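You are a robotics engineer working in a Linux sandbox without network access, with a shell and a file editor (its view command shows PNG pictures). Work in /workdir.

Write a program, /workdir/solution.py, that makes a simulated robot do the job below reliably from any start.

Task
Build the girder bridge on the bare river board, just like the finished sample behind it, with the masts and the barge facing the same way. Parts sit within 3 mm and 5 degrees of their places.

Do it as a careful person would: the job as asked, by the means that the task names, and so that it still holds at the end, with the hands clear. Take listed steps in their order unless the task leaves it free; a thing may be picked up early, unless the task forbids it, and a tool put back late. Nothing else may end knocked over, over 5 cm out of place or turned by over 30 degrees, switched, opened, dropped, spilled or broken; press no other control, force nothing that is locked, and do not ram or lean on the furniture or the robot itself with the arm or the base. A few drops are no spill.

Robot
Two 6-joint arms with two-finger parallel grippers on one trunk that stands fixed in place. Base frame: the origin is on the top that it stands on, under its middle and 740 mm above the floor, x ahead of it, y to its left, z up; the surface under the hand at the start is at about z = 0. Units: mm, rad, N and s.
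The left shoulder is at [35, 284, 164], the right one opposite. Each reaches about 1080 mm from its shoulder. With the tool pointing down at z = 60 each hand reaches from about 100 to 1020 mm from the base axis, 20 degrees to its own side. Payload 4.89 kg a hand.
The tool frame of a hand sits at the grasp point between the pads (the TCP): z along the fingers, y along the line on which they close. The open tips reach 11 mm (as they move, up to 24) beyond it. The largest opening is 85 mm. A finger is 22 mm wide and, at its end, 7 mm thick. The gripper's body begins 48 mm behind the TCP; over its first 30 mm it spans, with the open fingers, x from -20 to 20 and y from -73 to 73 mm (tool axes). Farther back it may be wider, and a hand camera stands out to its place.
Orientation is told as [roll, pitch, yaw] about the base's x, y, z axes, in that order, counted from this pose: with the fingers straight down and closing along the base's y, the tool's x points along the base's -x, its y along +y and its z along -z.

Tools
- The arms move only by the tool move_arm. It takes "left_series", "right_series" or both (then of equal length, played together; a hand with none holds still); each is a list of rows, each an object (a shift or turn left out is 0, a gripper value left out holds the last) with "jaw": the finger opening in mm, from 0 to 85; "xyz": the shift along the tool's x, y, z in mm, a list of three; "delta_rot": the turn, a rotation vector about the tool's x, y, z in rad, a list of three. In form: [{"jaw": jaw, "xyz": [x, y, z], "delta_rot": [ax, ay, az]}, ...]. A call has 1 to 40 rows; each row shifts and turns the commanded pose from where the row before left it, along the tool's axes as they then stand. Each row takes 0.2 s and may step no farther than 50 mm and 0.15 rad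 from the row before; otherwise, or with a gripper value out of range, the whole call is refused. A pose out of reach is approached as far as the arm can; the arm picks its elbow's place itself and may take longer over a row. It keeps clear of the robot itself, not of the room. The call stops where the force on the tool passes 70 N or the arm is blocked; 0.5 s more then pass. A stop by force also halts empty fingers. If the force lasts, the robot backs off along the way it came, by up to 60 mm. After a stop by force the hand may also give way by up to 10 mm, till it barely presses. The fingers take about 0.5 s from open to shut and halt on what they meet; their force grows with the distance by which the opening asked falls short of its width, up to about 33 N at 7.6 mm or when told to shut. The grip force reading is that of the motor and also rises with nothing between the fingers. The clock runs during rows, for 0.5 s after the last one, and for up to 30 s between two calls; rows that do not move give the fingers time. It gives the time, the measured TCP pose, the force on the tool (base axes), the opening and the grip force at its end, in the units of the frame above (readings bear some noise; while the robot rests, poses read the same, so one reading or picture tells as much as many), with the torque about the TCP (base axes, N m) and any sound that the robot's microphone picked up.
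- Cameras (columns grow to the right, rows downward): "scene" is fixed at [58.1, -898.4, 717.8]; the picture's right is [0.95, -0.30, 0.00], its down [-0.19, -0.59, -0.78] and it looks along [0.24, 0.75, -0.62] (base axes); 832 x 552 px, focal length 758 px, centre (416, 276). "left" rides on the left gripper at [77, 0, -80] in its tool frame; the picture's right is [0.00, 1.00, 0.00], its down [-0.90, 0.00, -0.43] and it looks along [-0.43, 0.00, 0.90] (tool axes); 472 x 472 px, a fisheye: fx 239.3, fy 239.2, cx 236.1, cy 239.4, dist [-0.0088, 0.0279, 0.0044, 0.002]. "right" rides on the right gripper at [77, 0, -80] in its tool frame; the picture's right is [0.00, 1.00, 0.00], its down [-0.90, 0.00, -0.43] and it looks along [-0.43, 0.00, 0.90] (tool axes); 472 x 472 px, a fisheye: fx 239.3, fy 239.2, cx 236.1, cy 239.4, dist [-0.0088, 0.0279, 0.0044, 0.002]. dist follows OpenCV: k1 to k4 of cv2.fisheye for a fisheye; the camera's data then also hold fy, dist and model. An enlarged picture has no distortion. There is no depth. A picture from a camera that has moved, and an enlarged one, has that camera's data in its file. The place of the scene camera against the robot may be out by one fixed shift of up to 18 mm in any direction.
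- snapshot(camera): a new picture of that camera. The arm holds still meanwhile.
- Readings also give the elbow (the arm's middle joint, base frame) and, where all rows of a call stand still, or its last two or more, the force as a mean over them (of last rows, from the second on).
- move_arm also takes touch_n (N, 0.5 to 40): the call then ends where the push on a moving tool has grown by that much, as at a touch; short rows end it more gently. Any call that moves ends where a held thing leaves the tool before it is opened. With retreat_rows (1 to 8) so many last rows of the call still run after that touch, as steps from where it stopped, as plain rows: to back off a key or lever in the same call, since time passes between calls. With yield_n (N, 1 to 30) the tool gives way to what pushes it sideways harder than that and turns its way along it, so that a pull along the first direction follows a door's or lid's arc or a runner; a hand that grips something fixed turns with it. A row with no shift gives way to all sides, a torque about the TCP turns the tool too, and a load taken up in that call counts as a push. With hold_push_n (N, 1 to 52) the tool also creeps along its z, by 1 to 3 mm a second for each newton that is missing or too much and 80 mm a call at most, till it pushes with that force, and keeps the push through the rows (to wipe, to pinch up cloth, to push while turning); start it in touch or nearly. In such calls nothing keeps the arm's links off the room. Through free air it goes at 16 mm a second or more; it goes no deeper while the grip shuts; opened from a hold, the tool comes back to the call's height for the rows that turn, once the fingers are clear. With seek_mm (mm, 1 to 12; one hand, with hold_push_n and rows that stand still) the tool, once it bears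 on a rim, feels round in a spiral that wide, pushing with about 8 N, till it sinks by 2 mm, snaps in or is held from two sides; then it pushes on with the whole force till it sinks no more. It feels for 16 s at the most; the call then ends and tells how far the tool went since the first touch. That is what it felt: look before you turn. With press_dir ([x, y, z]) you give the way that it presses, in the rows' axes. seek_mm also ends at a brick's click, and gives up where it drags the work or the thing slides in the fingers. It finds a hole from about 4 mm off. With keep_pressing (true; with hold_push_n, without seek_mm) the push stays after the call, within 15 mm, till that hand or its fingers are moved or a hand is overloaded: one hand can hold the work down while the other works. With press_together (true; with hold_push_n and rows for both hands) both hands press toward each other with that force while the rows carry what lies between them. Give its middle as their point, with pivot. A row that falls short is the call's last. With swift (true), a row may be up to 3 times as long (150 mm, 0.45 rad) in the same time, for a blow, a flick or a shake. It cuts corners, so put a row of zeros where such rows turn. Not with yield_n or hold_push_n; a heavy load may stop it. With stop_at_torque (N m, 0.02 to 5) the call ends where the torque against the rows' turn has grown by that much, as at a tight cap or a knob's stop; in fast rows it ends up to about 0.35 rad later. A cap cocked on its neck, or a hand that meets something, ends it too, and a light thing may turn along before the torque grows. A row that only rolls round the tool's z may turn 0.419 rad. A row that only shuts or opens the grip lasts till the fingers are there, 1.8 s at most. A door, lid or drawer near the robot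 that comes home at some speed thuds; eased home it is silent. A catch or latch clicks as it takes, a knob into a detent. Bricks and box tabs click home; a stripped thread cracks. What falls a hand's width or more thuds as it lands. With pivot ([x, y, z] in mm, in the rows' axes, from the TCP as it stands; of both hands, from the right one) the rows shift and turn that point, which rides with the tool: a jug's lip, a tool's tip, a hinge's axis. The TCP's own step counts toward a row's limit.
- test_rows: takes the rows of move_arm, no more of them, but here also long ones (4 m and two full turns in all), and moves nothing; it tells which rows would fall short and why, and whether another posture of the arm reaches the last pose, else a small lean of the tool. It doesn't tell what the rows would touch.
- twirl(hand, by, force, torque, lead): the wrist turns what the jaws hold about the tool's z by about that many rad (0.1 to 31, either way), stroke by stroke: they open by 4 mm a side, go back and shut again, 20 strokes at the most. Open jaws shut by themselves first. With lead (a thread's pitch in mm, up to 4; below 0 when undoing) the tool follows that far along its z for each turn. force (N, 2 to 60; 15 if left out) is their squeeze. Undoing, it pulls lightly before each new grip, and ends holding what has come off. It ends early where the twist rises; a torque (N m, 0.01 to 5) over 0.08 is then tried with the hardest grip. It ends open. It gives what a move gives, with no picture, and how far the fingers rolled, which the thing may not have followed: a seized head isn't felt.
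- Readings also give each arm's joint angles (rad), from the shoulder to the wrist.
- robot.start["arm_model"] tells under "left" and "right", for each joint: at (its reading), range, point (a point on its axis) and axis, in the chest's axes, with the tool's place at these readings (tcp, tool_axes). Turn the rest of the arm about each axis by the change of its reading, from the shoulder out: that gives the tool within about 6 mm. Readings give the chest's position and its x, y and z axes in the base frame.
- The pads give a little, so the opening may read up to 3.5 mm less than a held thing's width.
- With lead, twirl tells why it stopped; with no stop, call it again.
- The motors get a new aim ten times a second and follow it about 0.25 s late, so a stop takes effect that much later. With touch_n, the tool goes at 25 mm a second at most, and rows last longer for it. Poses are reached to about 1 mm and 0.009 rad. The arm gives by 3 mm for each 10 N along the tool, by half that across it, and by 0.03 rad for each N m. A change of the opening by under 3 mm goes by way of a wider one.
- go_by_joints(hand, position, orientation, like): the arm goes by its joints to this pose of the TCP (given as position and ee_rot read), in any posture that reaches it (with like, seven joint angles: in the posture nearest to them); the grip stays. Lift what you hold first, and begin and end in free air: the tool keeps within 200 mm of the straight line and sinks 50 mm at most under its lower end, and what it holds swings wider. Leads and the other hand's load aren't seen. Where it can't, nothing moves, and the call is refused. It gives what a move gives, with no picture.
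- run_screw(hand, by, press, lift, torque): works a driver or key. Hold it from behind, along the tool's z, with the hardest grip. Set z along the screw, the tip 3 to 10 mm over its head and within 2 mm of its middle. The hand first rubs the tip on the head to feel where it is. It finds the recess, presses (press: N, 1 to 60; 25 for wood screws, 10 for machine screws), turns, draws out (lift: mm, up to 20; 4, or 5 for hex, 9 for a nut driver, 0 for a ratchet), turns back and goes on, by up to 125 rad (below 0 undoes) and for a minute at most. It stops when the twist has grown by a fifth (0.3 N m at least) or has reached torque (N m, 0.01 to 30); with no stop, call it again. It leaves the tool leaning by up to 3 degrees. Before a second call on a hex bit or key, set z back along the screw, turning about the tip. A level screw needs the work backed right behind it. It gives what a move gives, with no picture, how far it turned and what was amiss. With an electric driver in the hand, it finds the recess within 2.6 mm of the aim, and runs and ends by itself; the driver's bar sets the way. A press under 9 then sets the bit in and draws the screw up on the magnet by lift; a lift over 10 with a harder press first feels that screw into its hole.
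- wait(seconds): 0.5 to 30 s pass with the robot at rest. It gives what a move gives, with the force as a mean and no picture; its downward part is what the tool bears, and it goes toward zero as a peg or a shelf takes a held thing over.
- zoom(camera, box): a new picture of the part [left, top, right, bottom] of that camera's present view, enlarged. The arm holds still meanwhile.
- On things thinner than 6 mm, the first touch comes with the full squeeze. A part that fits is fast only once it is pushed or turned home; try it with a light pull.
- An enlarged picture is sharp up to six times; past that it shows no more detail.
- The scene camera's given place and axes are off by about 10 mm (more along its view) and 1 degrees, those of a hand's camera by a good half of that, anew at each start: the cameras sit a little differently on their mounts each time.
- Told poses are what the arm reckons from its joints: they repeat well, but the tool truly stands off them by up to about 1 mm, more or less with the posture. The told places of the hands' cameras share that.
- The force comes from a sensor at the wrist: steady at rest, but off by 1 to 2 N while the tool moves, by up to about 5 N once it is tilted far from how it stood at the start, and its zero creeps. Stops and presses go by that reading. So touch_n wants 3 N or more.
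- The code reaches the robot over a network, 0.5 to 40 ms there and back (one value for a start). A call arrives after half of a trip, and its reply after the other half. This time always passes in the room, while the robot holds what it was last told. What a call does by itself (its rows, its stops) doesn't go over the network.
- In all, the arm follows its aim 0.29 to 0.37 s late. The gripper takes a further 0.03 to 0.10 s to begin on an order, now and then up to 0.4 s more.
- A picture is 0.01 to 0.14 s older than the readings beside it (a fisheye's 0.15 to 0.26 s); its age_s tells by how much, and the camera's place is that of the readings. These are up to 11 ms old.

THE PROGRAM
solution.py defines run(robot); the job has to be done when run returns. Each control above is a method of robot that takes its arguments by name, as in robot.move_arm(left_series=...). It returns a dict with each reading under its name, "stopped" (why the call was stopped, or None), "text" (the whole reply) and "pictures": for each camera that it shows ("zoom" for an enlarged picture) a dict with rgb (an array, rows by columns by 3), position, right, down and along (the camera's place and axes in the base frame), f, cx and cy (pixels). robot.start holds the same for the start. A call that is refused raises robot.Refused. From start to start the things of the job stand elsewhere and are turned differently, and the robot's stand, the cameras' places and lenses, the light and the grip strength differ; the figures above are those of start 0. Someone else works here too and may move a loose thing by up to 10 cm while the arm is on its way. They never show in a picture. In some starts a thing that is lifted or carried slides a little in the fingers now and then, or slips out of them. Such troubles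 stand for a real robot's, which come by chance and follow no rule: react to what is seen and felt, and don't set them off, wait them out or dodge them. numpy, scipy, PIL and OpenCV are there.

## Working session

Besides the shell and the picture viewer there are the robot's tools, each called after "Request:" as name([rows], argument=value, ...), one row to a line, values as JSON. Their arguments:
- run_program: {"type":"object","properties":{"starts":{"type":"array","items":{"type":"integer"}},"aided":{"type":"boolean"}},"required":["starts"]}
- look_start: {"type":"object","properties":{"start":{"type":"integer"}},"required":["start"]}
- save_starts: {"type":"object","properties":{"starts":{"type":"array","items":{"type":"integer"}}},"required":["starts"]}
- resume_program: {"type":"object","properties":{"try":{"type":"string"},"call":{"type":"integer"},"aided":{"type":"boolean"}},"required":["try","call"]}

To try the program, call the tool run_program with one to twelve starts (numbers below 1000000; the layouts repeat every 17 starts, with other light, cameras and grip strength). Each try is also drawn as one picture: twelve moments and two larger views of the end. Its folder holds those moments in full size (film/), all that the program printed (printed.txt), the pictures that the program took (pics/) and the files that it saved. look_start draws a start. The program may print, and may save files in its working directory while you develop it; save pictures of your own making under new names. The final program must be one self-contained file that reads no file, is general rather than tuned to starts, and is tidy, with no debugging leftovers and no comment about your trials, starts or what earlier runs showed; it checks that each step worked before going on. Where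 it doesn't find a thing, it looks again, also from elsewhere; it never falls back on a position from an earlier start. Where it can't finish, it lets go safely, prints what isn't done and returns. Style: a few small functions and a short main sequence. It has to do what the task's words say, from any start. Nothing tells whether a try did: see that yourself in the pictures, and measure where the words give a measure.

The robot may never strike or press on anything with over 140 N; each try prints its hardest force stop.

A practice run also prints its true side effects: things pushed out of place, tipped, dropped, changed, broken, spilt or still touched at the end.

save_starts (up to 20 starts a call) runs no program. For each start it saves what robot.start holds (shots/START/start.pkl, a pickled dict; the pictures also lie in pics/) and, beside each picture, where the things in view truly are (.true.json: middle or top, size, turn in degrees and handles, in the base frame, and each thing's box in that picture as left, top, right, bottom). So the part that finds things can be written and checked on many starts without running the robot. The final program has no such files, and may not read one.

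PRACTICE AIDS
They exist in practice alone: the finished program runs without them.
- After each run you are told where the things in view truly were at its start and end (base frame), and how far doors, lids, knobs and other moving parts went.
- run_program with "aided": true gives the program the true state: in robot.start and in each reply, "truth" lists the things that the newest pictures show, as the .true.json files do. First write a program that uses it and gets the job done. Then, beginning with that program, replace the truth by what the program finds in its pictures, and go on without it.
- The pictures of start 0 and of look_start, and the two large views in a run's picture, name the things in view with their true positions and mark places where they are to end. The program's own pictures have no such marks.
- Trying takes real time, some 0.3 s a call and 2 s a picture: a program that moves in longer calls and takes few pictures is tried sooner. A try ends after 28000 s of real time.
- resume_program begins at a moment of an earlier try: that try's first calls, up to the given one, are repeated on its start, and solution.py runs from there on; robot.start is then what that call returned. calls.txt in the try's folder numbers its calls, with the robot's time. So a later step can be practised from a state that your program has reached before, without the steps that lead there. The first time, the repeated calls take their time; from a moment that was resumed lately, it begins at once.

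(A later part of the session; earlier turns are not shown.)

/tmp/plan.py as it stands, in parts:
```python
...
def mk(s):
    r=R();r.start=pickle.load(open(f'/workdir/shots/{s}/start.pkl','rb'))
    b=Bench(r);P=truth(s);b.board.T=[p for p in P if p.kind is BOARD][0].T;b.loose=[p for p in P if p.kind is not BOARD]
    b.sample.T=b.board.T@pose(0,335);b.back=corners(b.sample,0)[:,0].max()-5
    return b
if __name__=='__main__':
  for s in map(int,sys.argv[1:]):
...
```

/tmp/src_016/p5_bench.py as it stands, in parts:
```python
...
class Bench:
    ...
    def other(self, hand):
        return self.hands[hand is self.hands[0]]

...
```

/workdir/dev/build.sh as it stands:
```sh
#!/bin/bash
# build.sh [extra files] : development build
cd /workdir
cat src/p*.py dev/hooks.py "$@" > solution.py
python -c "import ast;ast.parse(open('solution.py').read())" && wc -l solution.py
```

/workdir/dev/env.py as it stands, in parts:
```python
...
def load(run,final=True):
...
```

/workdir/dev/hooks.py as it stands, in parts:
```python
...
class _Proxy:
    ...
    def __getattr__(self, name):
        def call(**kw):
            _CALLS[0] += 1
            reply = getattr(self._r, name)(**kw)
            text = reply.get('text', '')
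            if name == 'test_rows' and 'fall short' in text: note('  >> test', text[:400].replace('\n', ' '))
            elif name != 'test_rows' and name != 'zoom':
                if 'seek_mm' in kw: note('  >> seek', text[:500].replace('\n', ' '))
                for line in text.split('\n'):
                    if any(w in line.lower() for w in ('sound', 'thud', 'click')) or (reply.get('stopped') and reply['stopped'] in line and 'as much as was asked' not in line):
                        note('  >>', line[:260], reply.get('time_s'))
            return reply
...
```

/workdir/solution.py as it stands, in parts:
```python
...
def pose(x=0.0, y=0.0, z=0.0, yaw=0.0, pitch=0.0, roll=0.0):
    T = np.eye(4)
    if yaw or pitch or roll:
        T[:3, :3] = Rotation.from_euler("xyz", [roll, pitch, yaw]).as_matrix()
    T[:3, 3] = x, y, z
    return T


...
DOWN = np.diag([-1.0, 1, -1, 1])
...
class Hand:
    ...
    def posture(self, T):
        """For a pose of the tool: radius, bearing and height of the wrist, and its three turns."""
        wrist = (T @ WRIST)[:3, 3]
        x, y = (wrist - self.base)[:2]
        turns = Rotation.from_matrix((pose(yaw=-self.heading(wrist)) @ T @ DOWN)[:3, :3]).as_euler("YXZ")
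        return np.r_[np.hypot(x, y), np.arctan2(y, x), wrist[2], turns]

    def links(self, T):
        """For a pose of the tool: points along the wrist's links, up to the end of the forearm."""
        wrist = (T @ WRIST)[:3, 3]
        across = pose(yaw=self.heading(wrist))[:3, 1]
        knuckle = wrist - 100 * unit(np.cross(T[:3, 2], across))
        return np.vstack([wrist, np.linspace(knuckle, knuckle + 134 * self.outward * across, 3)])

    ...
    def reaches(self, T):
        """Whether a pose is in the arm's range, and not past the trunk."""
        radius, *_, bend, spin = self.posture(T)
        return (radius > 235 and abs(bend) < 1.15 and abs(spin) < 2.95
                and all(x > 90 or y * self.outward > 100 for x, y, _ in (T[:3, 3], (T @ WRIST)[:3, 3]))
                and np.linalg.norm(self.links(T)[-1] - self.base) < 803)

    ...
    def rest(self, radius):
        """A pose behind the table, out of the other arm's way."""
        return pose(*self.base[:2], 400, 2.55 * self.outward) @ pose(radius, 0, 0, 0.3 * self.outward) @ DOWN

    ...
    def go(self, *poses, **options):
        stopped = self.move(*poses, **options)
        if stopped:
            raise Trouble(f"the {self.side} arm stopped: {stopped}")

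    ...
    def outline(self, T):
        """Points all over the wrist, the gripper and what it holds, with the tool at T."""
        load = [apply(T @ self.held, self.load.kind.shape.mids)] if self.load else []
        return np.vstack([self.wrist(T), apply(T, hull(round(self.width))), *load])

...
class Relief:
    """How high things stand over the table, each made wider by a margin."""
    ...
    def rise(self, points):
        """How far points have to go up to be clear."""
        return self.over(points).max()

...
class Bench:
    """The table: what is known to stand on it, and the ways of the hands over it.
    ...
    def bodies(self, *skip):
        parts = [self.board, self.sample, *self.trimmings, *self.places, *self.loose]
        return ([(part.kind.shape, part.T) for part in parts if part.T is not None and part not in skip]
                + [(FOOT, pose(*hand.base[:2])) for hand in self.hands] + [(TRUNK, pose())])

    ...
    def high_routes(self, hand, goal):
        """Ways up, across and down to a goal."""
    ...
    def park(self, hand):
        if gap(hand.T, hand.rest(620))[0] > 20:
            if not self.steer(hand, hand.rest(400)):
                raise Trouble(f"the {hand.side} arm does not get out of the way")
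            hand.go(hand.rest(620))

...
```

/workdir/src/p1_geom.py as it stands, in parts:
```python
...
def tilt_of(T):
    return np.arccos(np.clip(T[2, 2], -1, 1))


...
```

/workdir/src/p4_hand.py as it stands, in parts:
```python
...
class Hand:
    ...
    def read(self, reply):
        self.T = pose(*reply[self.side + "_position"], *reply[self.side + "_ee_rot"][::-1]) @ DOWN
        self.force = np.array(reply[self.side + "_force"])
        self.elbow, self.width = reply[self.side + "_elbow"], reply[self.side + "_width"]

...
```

View /tmp/v1.png

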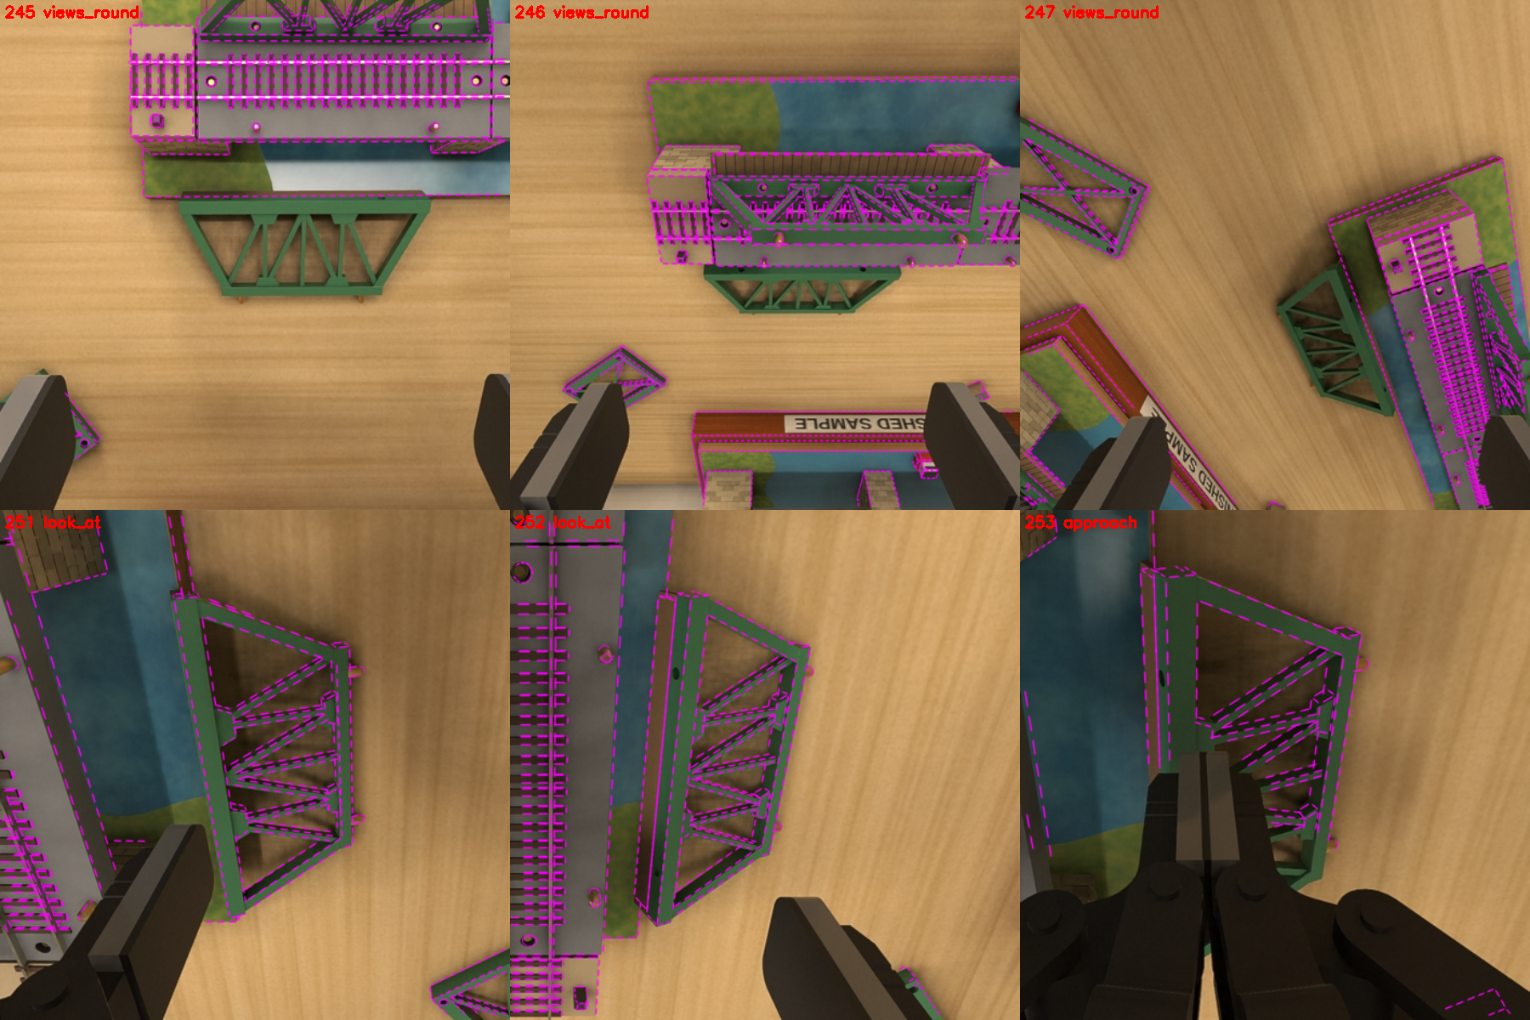

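View /tmp/v2.png

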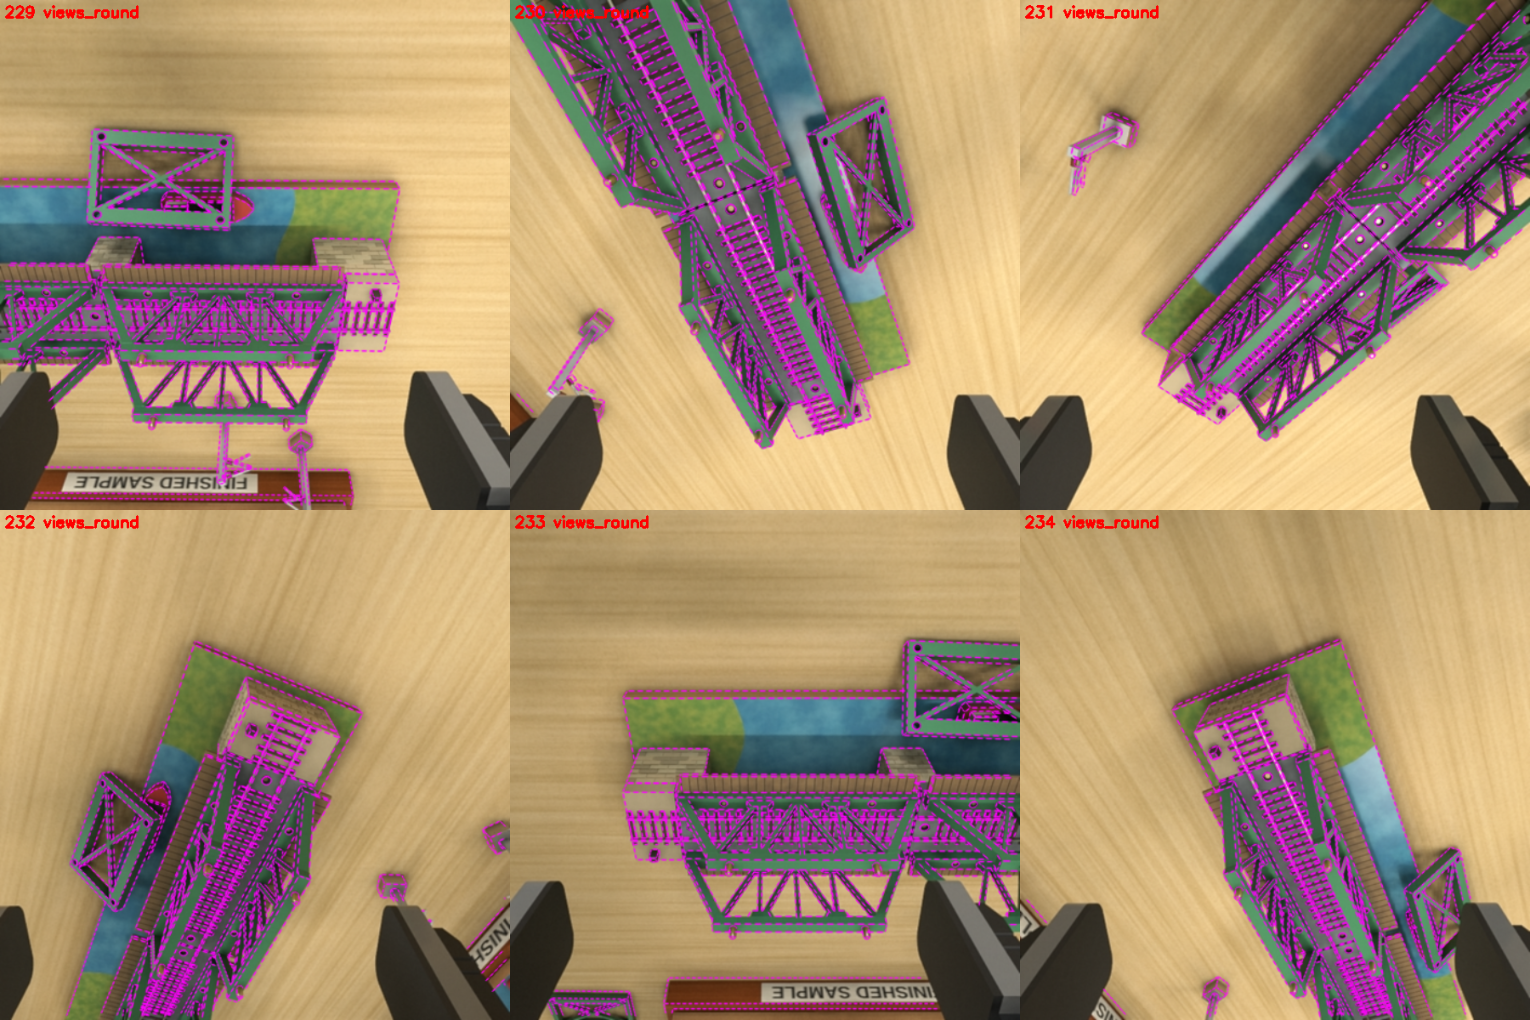

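```bash
cd /workdir; cp solution.py /tmp/solution_019.py; cat > dev/map.py <<'E'

import zlib as _zl
def run(robot):
    rng = np.random.default_rng(_zl.crc32(robot.start['pictures']['left']['rgb'].tobytes()))
    b = Bench(robot); b.back = 750
    for h in b.hands: b.park(h)
    out = []; t0 = _tm.time()
    for h in b.hands:
        h.go(h.rest(400)); n = 0
        while n < 450 and _tm.time() - t0 < 900:
            c = [h.base[:2], h.other.base[:2], np.zeros(2)][rng.integers(3)]
            a, r = rng.uniform(-2.0, 2.0), rng.uniform(95, 290)
            p = c + r * np.array([np.cos(a), np.sin(a)])
            if p[0] < 20: continue
            T = pose(*p, rng.uniform(0, 50), rng.uniform(-3.15, 3.15), rng.choice([0, 0, rng.uniform(0, 1.05), rng.uniform(0, 1.05)])) @ pose(yaw=rng.uniform(-3.15, 3.15)) @ DOWN
            radius, *_, bend, spin = h.posture(T)
            if not (radius > 170 and abs(bend) < 1.15 and abs(spin) < 2.95 and np.linalg.norm(h.links(T)[-1] - h.base) < 803): continue
            if Relief(b.bodies(), 3).rise(h.outline(T)) > 20: continue
            hover = T @ pose(z=-50)
            route = b.high_routes(h, hover)[1]
            rows = h.rows(route[::-1][::len(route) // 20 + 1][::-1] + [T], 1000, 3)
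            try: text = robot.test_rows(**{h.side + '_series': rows})['text']
            except robot.Refused as e: text = 'REFUSED ' + str(e)
            out.append((h.side, T, len(rows), text, h.reaches(T))); n += 1
        h.go(h.rest(620))
        _pk.dump(out, open('map.pkl', 'wb'))
    print(len(out))
E
dev/build.sh dev/map.py
```

```text
1947 solution.py
```

Request:
run_program(starts=[0,1,2,10])

```text
start 0: the program ran to its end; ended at 95 s after 912 calls; force stops 0; side effects: none; picture: runs/020_start0/film.png
truly, at the start (base frame, mm): stone pier middle [489.0, -89.0, 26.0], turned 169.0 degrees; red barge middle [484.0, -284.0, 10.0], turned 96.0 degrees; stone abutment middle [416.0, -344.0, 31.0], turned 125.0 degrees; track deck middle [404.0, -213.0, 9.0], turned -78.0 degrees; green top brace middle [523.0, -478.0, 5.0], turned 129.0 degrees; catenary mast middle [469.0, 11.0, 43.0], turned -46.0 degrees; green side girder middle [159.0, -267.0, 35.0], turned -91.0 degrees; green side girder middle [316.0, -384.0, 35.0], turned 84.0 degrees; stone abutment middle [388.0, 296.0, 31.0], turned -8.0 degrees; track deck middle [398.0, 122.0, 9.0], turned -91.0 degrees; green top brace middle [96.0, 121.0, 5.0], turned -37.0 degrees; catenary mast middle [504.0, 101.0, 43.0], turned 1.0 degrees; green side girder middle [267.0, 251.0, 35.0], turned -99.0 degrees; green side girder middle [322.0, 271.0, 35.0], turned 91.0 degrees; river board middle [279.0, -50.0, 10.0], turned -90.0 degrees; black headlamp middle [406.0, 477.0, 10.0], turned 160.0 degrees
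truly, at the end (base frame, mm): stone pier middle [489.0, -89.0, 26.0], turned 169.0 degrees; red barge middle [484.0, -284.0, 10.0], turned 96.0 degrees; stone abutment middle [416.0, -344.0, 31.0], turned 125.0 degrees; track deck middle [404.0, -213.0, 9.0], turned -78.0 degrees; green top brace middle [523.0, -478.0, 5.0], turned 129.0 degrees; catenary mast middle [469.0, 11.0, 43.0], turned -46.0 degrees; green side girder middle [159.0, -267.0, 35.0], turned -91.0 degrees; green side girder middle [316.0, -384.0, 35.0], turned 84.0 degrees; stone abutment middle [388.0, 296.0, 31.0], turned -8.0 degrees; track deck middle [398.0, 122.0, 9.0], turned -91.0 degrees; green top brace middle [96.0, 121.0, 5.0], turned -37.0 degrees; catenary mast middle [504.0, 101.0, 43.0], turned 1.0 degrees; green side girder middle [267.0, 251.0, 35.0], turned -99.0 degrees; green side girder middle [322.0, 271.0, 35.0], turned 91.0 degrees
900

start 1: the program ran to its end; ended at 92 s after 912 calls; force stops 0; side effects: none; picture: runs/020_start1/film.png
truly, at the start (base frame, mm): stone pier middle [456.0, 2.0, 26.0], turned -129.0 degrees; red barge middle [531.0, -135.0, 10.0], turned -111.0 degrees; stone abutment middle [154.0, -194.0, 31.0], turned -154.0 degrees; track deck middle [555.0, -301.0, 9.0], turned -91.0 degrees; green top brace middle [328.0, -338.0, 5.0], turned -157.0 degrees; catenary mast middle [556.0, 95.0, 43.0], turned -85.0 degrees; green side girder middle [225.0, -289.0, 35.0], turned -98.0 degrees; green side girder middle [422.0, -279.0, 35.0], turned 90.0 degrees; stone abutment middle [612.0, 237.0, 31.0], turned -151.0 degrees; track deck middle [450.0, 175.0, 9.0], turned -82.0 degrees; green top brace middle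 [461.0, 342.0, 5.0], turned 113.0 degrees; catenary mast middle [524.0, 166.0, 43.0], turned -112.0 degrees; green side girder middle [186.0, 291.0, 35.0], turned 77.0 degrees; green side girder middle [318.0, 346.0, 35.0], turned 93.0 degrees; river board middle [329.0, 0.0, 10.0], turned -90.0 degrees; black headlamp middle [455.0, 527.0, 10.0], turned 160.0 degrees
truly, at the end (base frame, mm): stone pier middle [456.0, 2.0, 26.0], turned -129.0 degrees; red barge middle [531.0, -135.0, 10.0], turned -111.0 degrees; stone abutment middle [154.0, -194.0, 31.0], turned -154.0 degrees; track deck middle [555.0, -301.0, 9.0], turned -91.0 degrees; green top brace middle [328.0, -338.0, 5.0], turned -157.0 degrees; catenary mast middle [556.0, 95.0, 43.0], turned -85.0 degrees; green side girder middle [225.0, -289.0, 35.0], turned -98.0 degrees; green side girder middle [422.0, -279.0, 35.0], turned 90.0 degrees; stone abutment middle [612.0, 237.0, 31.0], turned -151.0 degrees; track deck middle [450.0, 175.0, 9.0], turned -82.0 degrees; green top brace middle [461.0, 342.0, 5.0], turned 113.0 degrees; catenary mast middle [524.0, 166.0, 43.0], turned -112.0 degrees; green side girder middle [186.0, 291.0, 35.0], turned 77.0 degrees; green side girder middle [318.0, 346.0, 35.0], turned 93.0 degrees
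900

start 2: the program ran to its end; ended at 115 s after 912 calls; force stops 0; side effects: none; picture: runs/020_start2/film.png
truly, at the start (base frame, mm): stone pier middle [165.0, 41.0, 26.0], turned 128.0 degrees; red barge middle [482.0, -189.0, 10.0], turned -67.0 degrees; stone abutment middle [464.0, -27.0, 31.0], turned -6.0 degrees; track deck middle [525.0, -328.0, 9.0], turned -34.0 degrees; green top brace middle [118.0, -176.0, 5.0], turned 54.0 degrees; catenary mast middle [551.0, 108.0, 43.0], turned -78.0 degrees; green side girder middle [308.0, -290.0, 35.0], turned -105.0 degrees; green side girder middle [385.0, -317.0, 35.0], turned -72.0 degrees; stone abutment middle [448.0, 79.0, 31.0], turned -143.0 degrees; track deck middle [587.0, 282.0, 9.0], turned -17.0 degrees; green top brace middle [405.0, 452.0, 5.0], turned -87.0 degrees; catenary mast middle [437.0, 272.0, 43.0], turned -137.0 degrees; green side girder middle [183.0, 301.0, 35.0], turned -130.0 degrees; green side girder middle [304.0, 294.0, 35.0], turned 94.0 degrees; black headlamp middle [456.0, 527.0, 10.0], turned 160.0 degrees; black headlamp middle [396.0, 535.0, 10.0], turned -160.0 degrees
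truly, at the end (base frame, mm): stone pier middle [165.0, 41.0, 26.0], turned 128.0 degrees; red barge middle [482.0, -189.0, 10.0], turned -67.0 degrees; stone abutment middle [464.0, -27.0, 31.0], turned -6.0 degrees; track deck middle [525.0, -328.0, 9.0], turned -34.0 degrees; green top brace middle [118.0, -176.0, 5.0], turned 54.0 degrees; catenary mast middle [551.0, 108.0, 43.0], turned -78.0 degrees; green side girder middle [308.0, -290.0, 35.0], turned -105.0 degrees; green side girder middle [385.0, -317.0, 35.0], turned -72.0 degrees; stone abutment middle [448.0, 79.0, 31.0], turned -143.0 degrees; track deck middle [587.0, 282.0, 9.0], turned -17.0 degrees; green top brace middle [405.0, 452.0, 5.0], turned -87.0 degrees; catenary mast middle [437.0, 272.0, 43.0], turned -137.0 degrees; green side girder middle [183.0, 301.0, 35.0], turned -130.0 degrees; green side girder middle [304.0, 294.0, 35.0], turned 94.0 degrees
900

start 10: the program ran to its end; ended at 112 s after 911 calls; force stops 0; side effects: none; picture: runs/020_start10/film.png
truly, at the start (base frame, mm): stone pier middle [189.0, 90.0, 26.0], turned 92.0 degrees; red barge middle [508.0, 3.0, 10.0], turned -98.0 degrees; stone abutment middle [485.0, -202.0, 31.0], turned -73.0 degrees; track deck middle [441.0, -70.0, 9.0], turned -96.0 degrees; green top brace middle [477.0, -342.0, 5.0], turned 152.0 degrees; catenary mast middle [441.0, 155.0, 43.0], turned -57.0 degrees; green side girder middle [240.0, -242.0, 35.0], turned -127.0 degrees; green side girder middle [336.0, -186.0, 35.0], turned 86.0 degrees; stone abutment middle [167.0, 160.0, 31.0], turned -130.0 degrees; track deck middle [546.0, 408.0, 9.0], turned 24.0 degrees; green top brace middle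 [314.0, 506.0, 5.0], turned 87.0 degrees; catenary mast middle [438.0, 209.0, 43.0], turned 70.0 degrees; green side girder middle [189.0, 376.0, 35.0], turned -120.0 degrees; green side girder middle [401.0, 384.0, 35.0], turned 77.0 degrees; black headlamp middle [456.0, 627.0, 10.0], turned 160.0 degrees; grey cab roof middle [480.0, 705.0, 14.0], turned -95.0 degrees
truly, at the end (base frame, mm): red barge middle [508.0, 3.0, 10.0], turned -98.0 degrees; stone abutment middle [485.0, -202.0, 31.0], turned -73.0 degrees; track deck middle [441.0, -70.0, 9.0], turned -96.0 degrees; green top brace middle [477.0, -342.0, 5.0], turned 152.0 degrees; catenary mast middle [441.0, 155.0, 43.0], turned -57.0 degrees; track deck middle [546.0, 408.0, 9.0], turned 24.0 degrees; green top brace middle [314.0, 506.0, 5.0], turned 87.0 degrees; catenary mast middle [438.0, 209.0, 43.0], turned 70.0 degrees; green side girder middle [401.0, 384.0, 35.0], turned 77.0 degrees
900
```

```bash
cd /workdir; export OMP_NUM_THREADS=1 OPENBLAS_NUM_THREADS=1; cat > /tmp/map.py <<'E'
exec(open('/tmp/plan.py').read().split("if __name__")[0])
import collections
D=[d for f in sorted(glob.glob('/workdir/runs/020_*/map.pkl')) for d in pickle.load(open(f,'rb'))]
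b=mk(0);HH={h.side:h for h in b.hands}
def kind(n,text):
    if 'fall short' not in text: return 'ok' if 'REFUSED' not in text else 'refused'
    m=re.search(r'fall short: row ([\d, ]+)',text);rows=[int(x) for x in m.group(1).replace(',',' ').split()]
    why=re.search(r'\(row \d+: ([^;(]*)',text).group(1).strip()
    return why+(' LAST' if n in rows else ' route')
K=[kind(d[2],d[3]) for d in D]
if __name__=='__main__':
    for k,v in sorted(collections.Counter((k,bool(d[4])) for k,d in zip(K,D)).items()): print(k,v)
    for k in set(K): print(k,'::',[d[3] for d,kk in zip(D,K) if kk==k][0][:400])
E
python /tmp/map.py
```

```text
('joint 1 at its end LAST', False) 4
('joint 1 at its end LAST', True) 1
('joint 3 at its end LAST', True) 3
('joint 3 at its end route', True) 1
('ok', False) 360
('ok', True) 2413
('the arm would meet the other arm LAST', False) 20
('the arm would meet the other arm LAST', True) 62
('the arm would meet the other arm route', False) 2
('the arm would meet the other arm route', True) 5
("the arm would meet the robot's body LAST", False) 453
("the arm would meet the robot's body LAST", True) 269
("the arm would meet the robot's body route", False) 5
("the arm would meet the robot's body route", True) 2
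joint 1 at its end LAST :: right hand would fall short: row 5, 6, 7, 8, 9, 10, 11, 12, 13, 14, 15, 16, 17 (row 5: joint 1 at its end (1 is at the shoulder); short by 37.0 mm and 0.087 rad; no clear posture reaches the last pose from here; it does with the tool turned by [0.279, -0.07, 0.436] rad about the base axes)
the arm would meet the other arm route :: left hand would fall short: row 18 (row 18: the arm would meet the other arm; short by 10.0 mm and 0.017 rad; another posture of the arm reaches the last pose)
joint 3 at its end LAST :: left hand would fall short: row 18, 19, 20 (row 18: joint 3 at its end (1 is at the shoulder); short by 11.0 mm and 0.017 rad; no clear posture reaches the last pose from here)
the arm would meet the robot's body route :: left hand would fall short: row 17 (row 17: the arm would meet the robot's body; short by 59.0 mm and 0.105 rad; another posture of the arm reaches the last pose)
joint 3 at its end route :: left hand would fall short: row 18, 19 (row 18: joint 3 at its end (1 is at the shoulder); short by 23.0 mm and 0.052 rad; another posture of the arm reaches the last pose)
the arm would meet the robot's body LAST :: left hand would fall short: row 19 (row 19: the arm would meet the robot's body; short by 29.0 mm and 0.0 rad; no clear posture reaches the last pose from here; it does with the tool turned by [-0.244, -0.087, 0.0] rad about the base axes)
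ok :: every row is in reach
the arm would meet the other arm LAST :: left hand would fall short: row 19, 20 (row 19: the arm would meet the other arm; short by 32.0 mm and 0.052 rad; no clear posture reaches the last pose from here; it does with the tool turned by [-0.262, -0.017, -0.017] rad about the base axes)
```

```bash
cd /workdir; export OMP_NUM_THREADS=1 OPENBLAS_NUM_THREADS=1; cat > /tmp/map2.py <<'E'
exec(open('/tmp/map.py').read().split("if __name__=='__main__':\n    for k,v")[0])
import matplotlib;matplotlib.use('Agg')
E
cat > /tmp/map2.py <<'E'
src=open('/tmp/map.py').read();exec(src[:src.rindex("if __name__")])
im=np.full((1100,1400,3),255,np.uint8)
for panel,vertical in enumerate((True,False)):
  for d,k in zip(D,K):
    side,T=d[:2];h=HH[side]
    if (tilt_of(T@DOWN)<.01)!=vertical: continue
    x,y=T[0,3],T[1,3]*h.outward
    c=(0,170,0) if k=='ok' else (0,0,255) if 'body' in k else (255,0,0) if 'other' in k else (0,0,0)
    cv2.circle(im,(int(panel*700+100+x*1.4),int(550-y*.75)),3,c,-1 if d[4] else 1)
  for x in range(0,401,100): cv2.putText(im,str(x),(int(panel*700+90+x*1.4),20),0,.4,(0,0,0));cv2.line(im,(int(panel*700+100+x*1.4),25),(int(panel*700+100+x*1.4),1100),(200,200,200))
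  for y in range(-700,701,100): cv2.putText(im,str(y),(panel*700+20,int(550-y*.75)),0,.4,(0,0,0))
cv2.imwrite('/tmp/v.png',im)
E
python /tmp/map2.py
```

```text
(no output)
```

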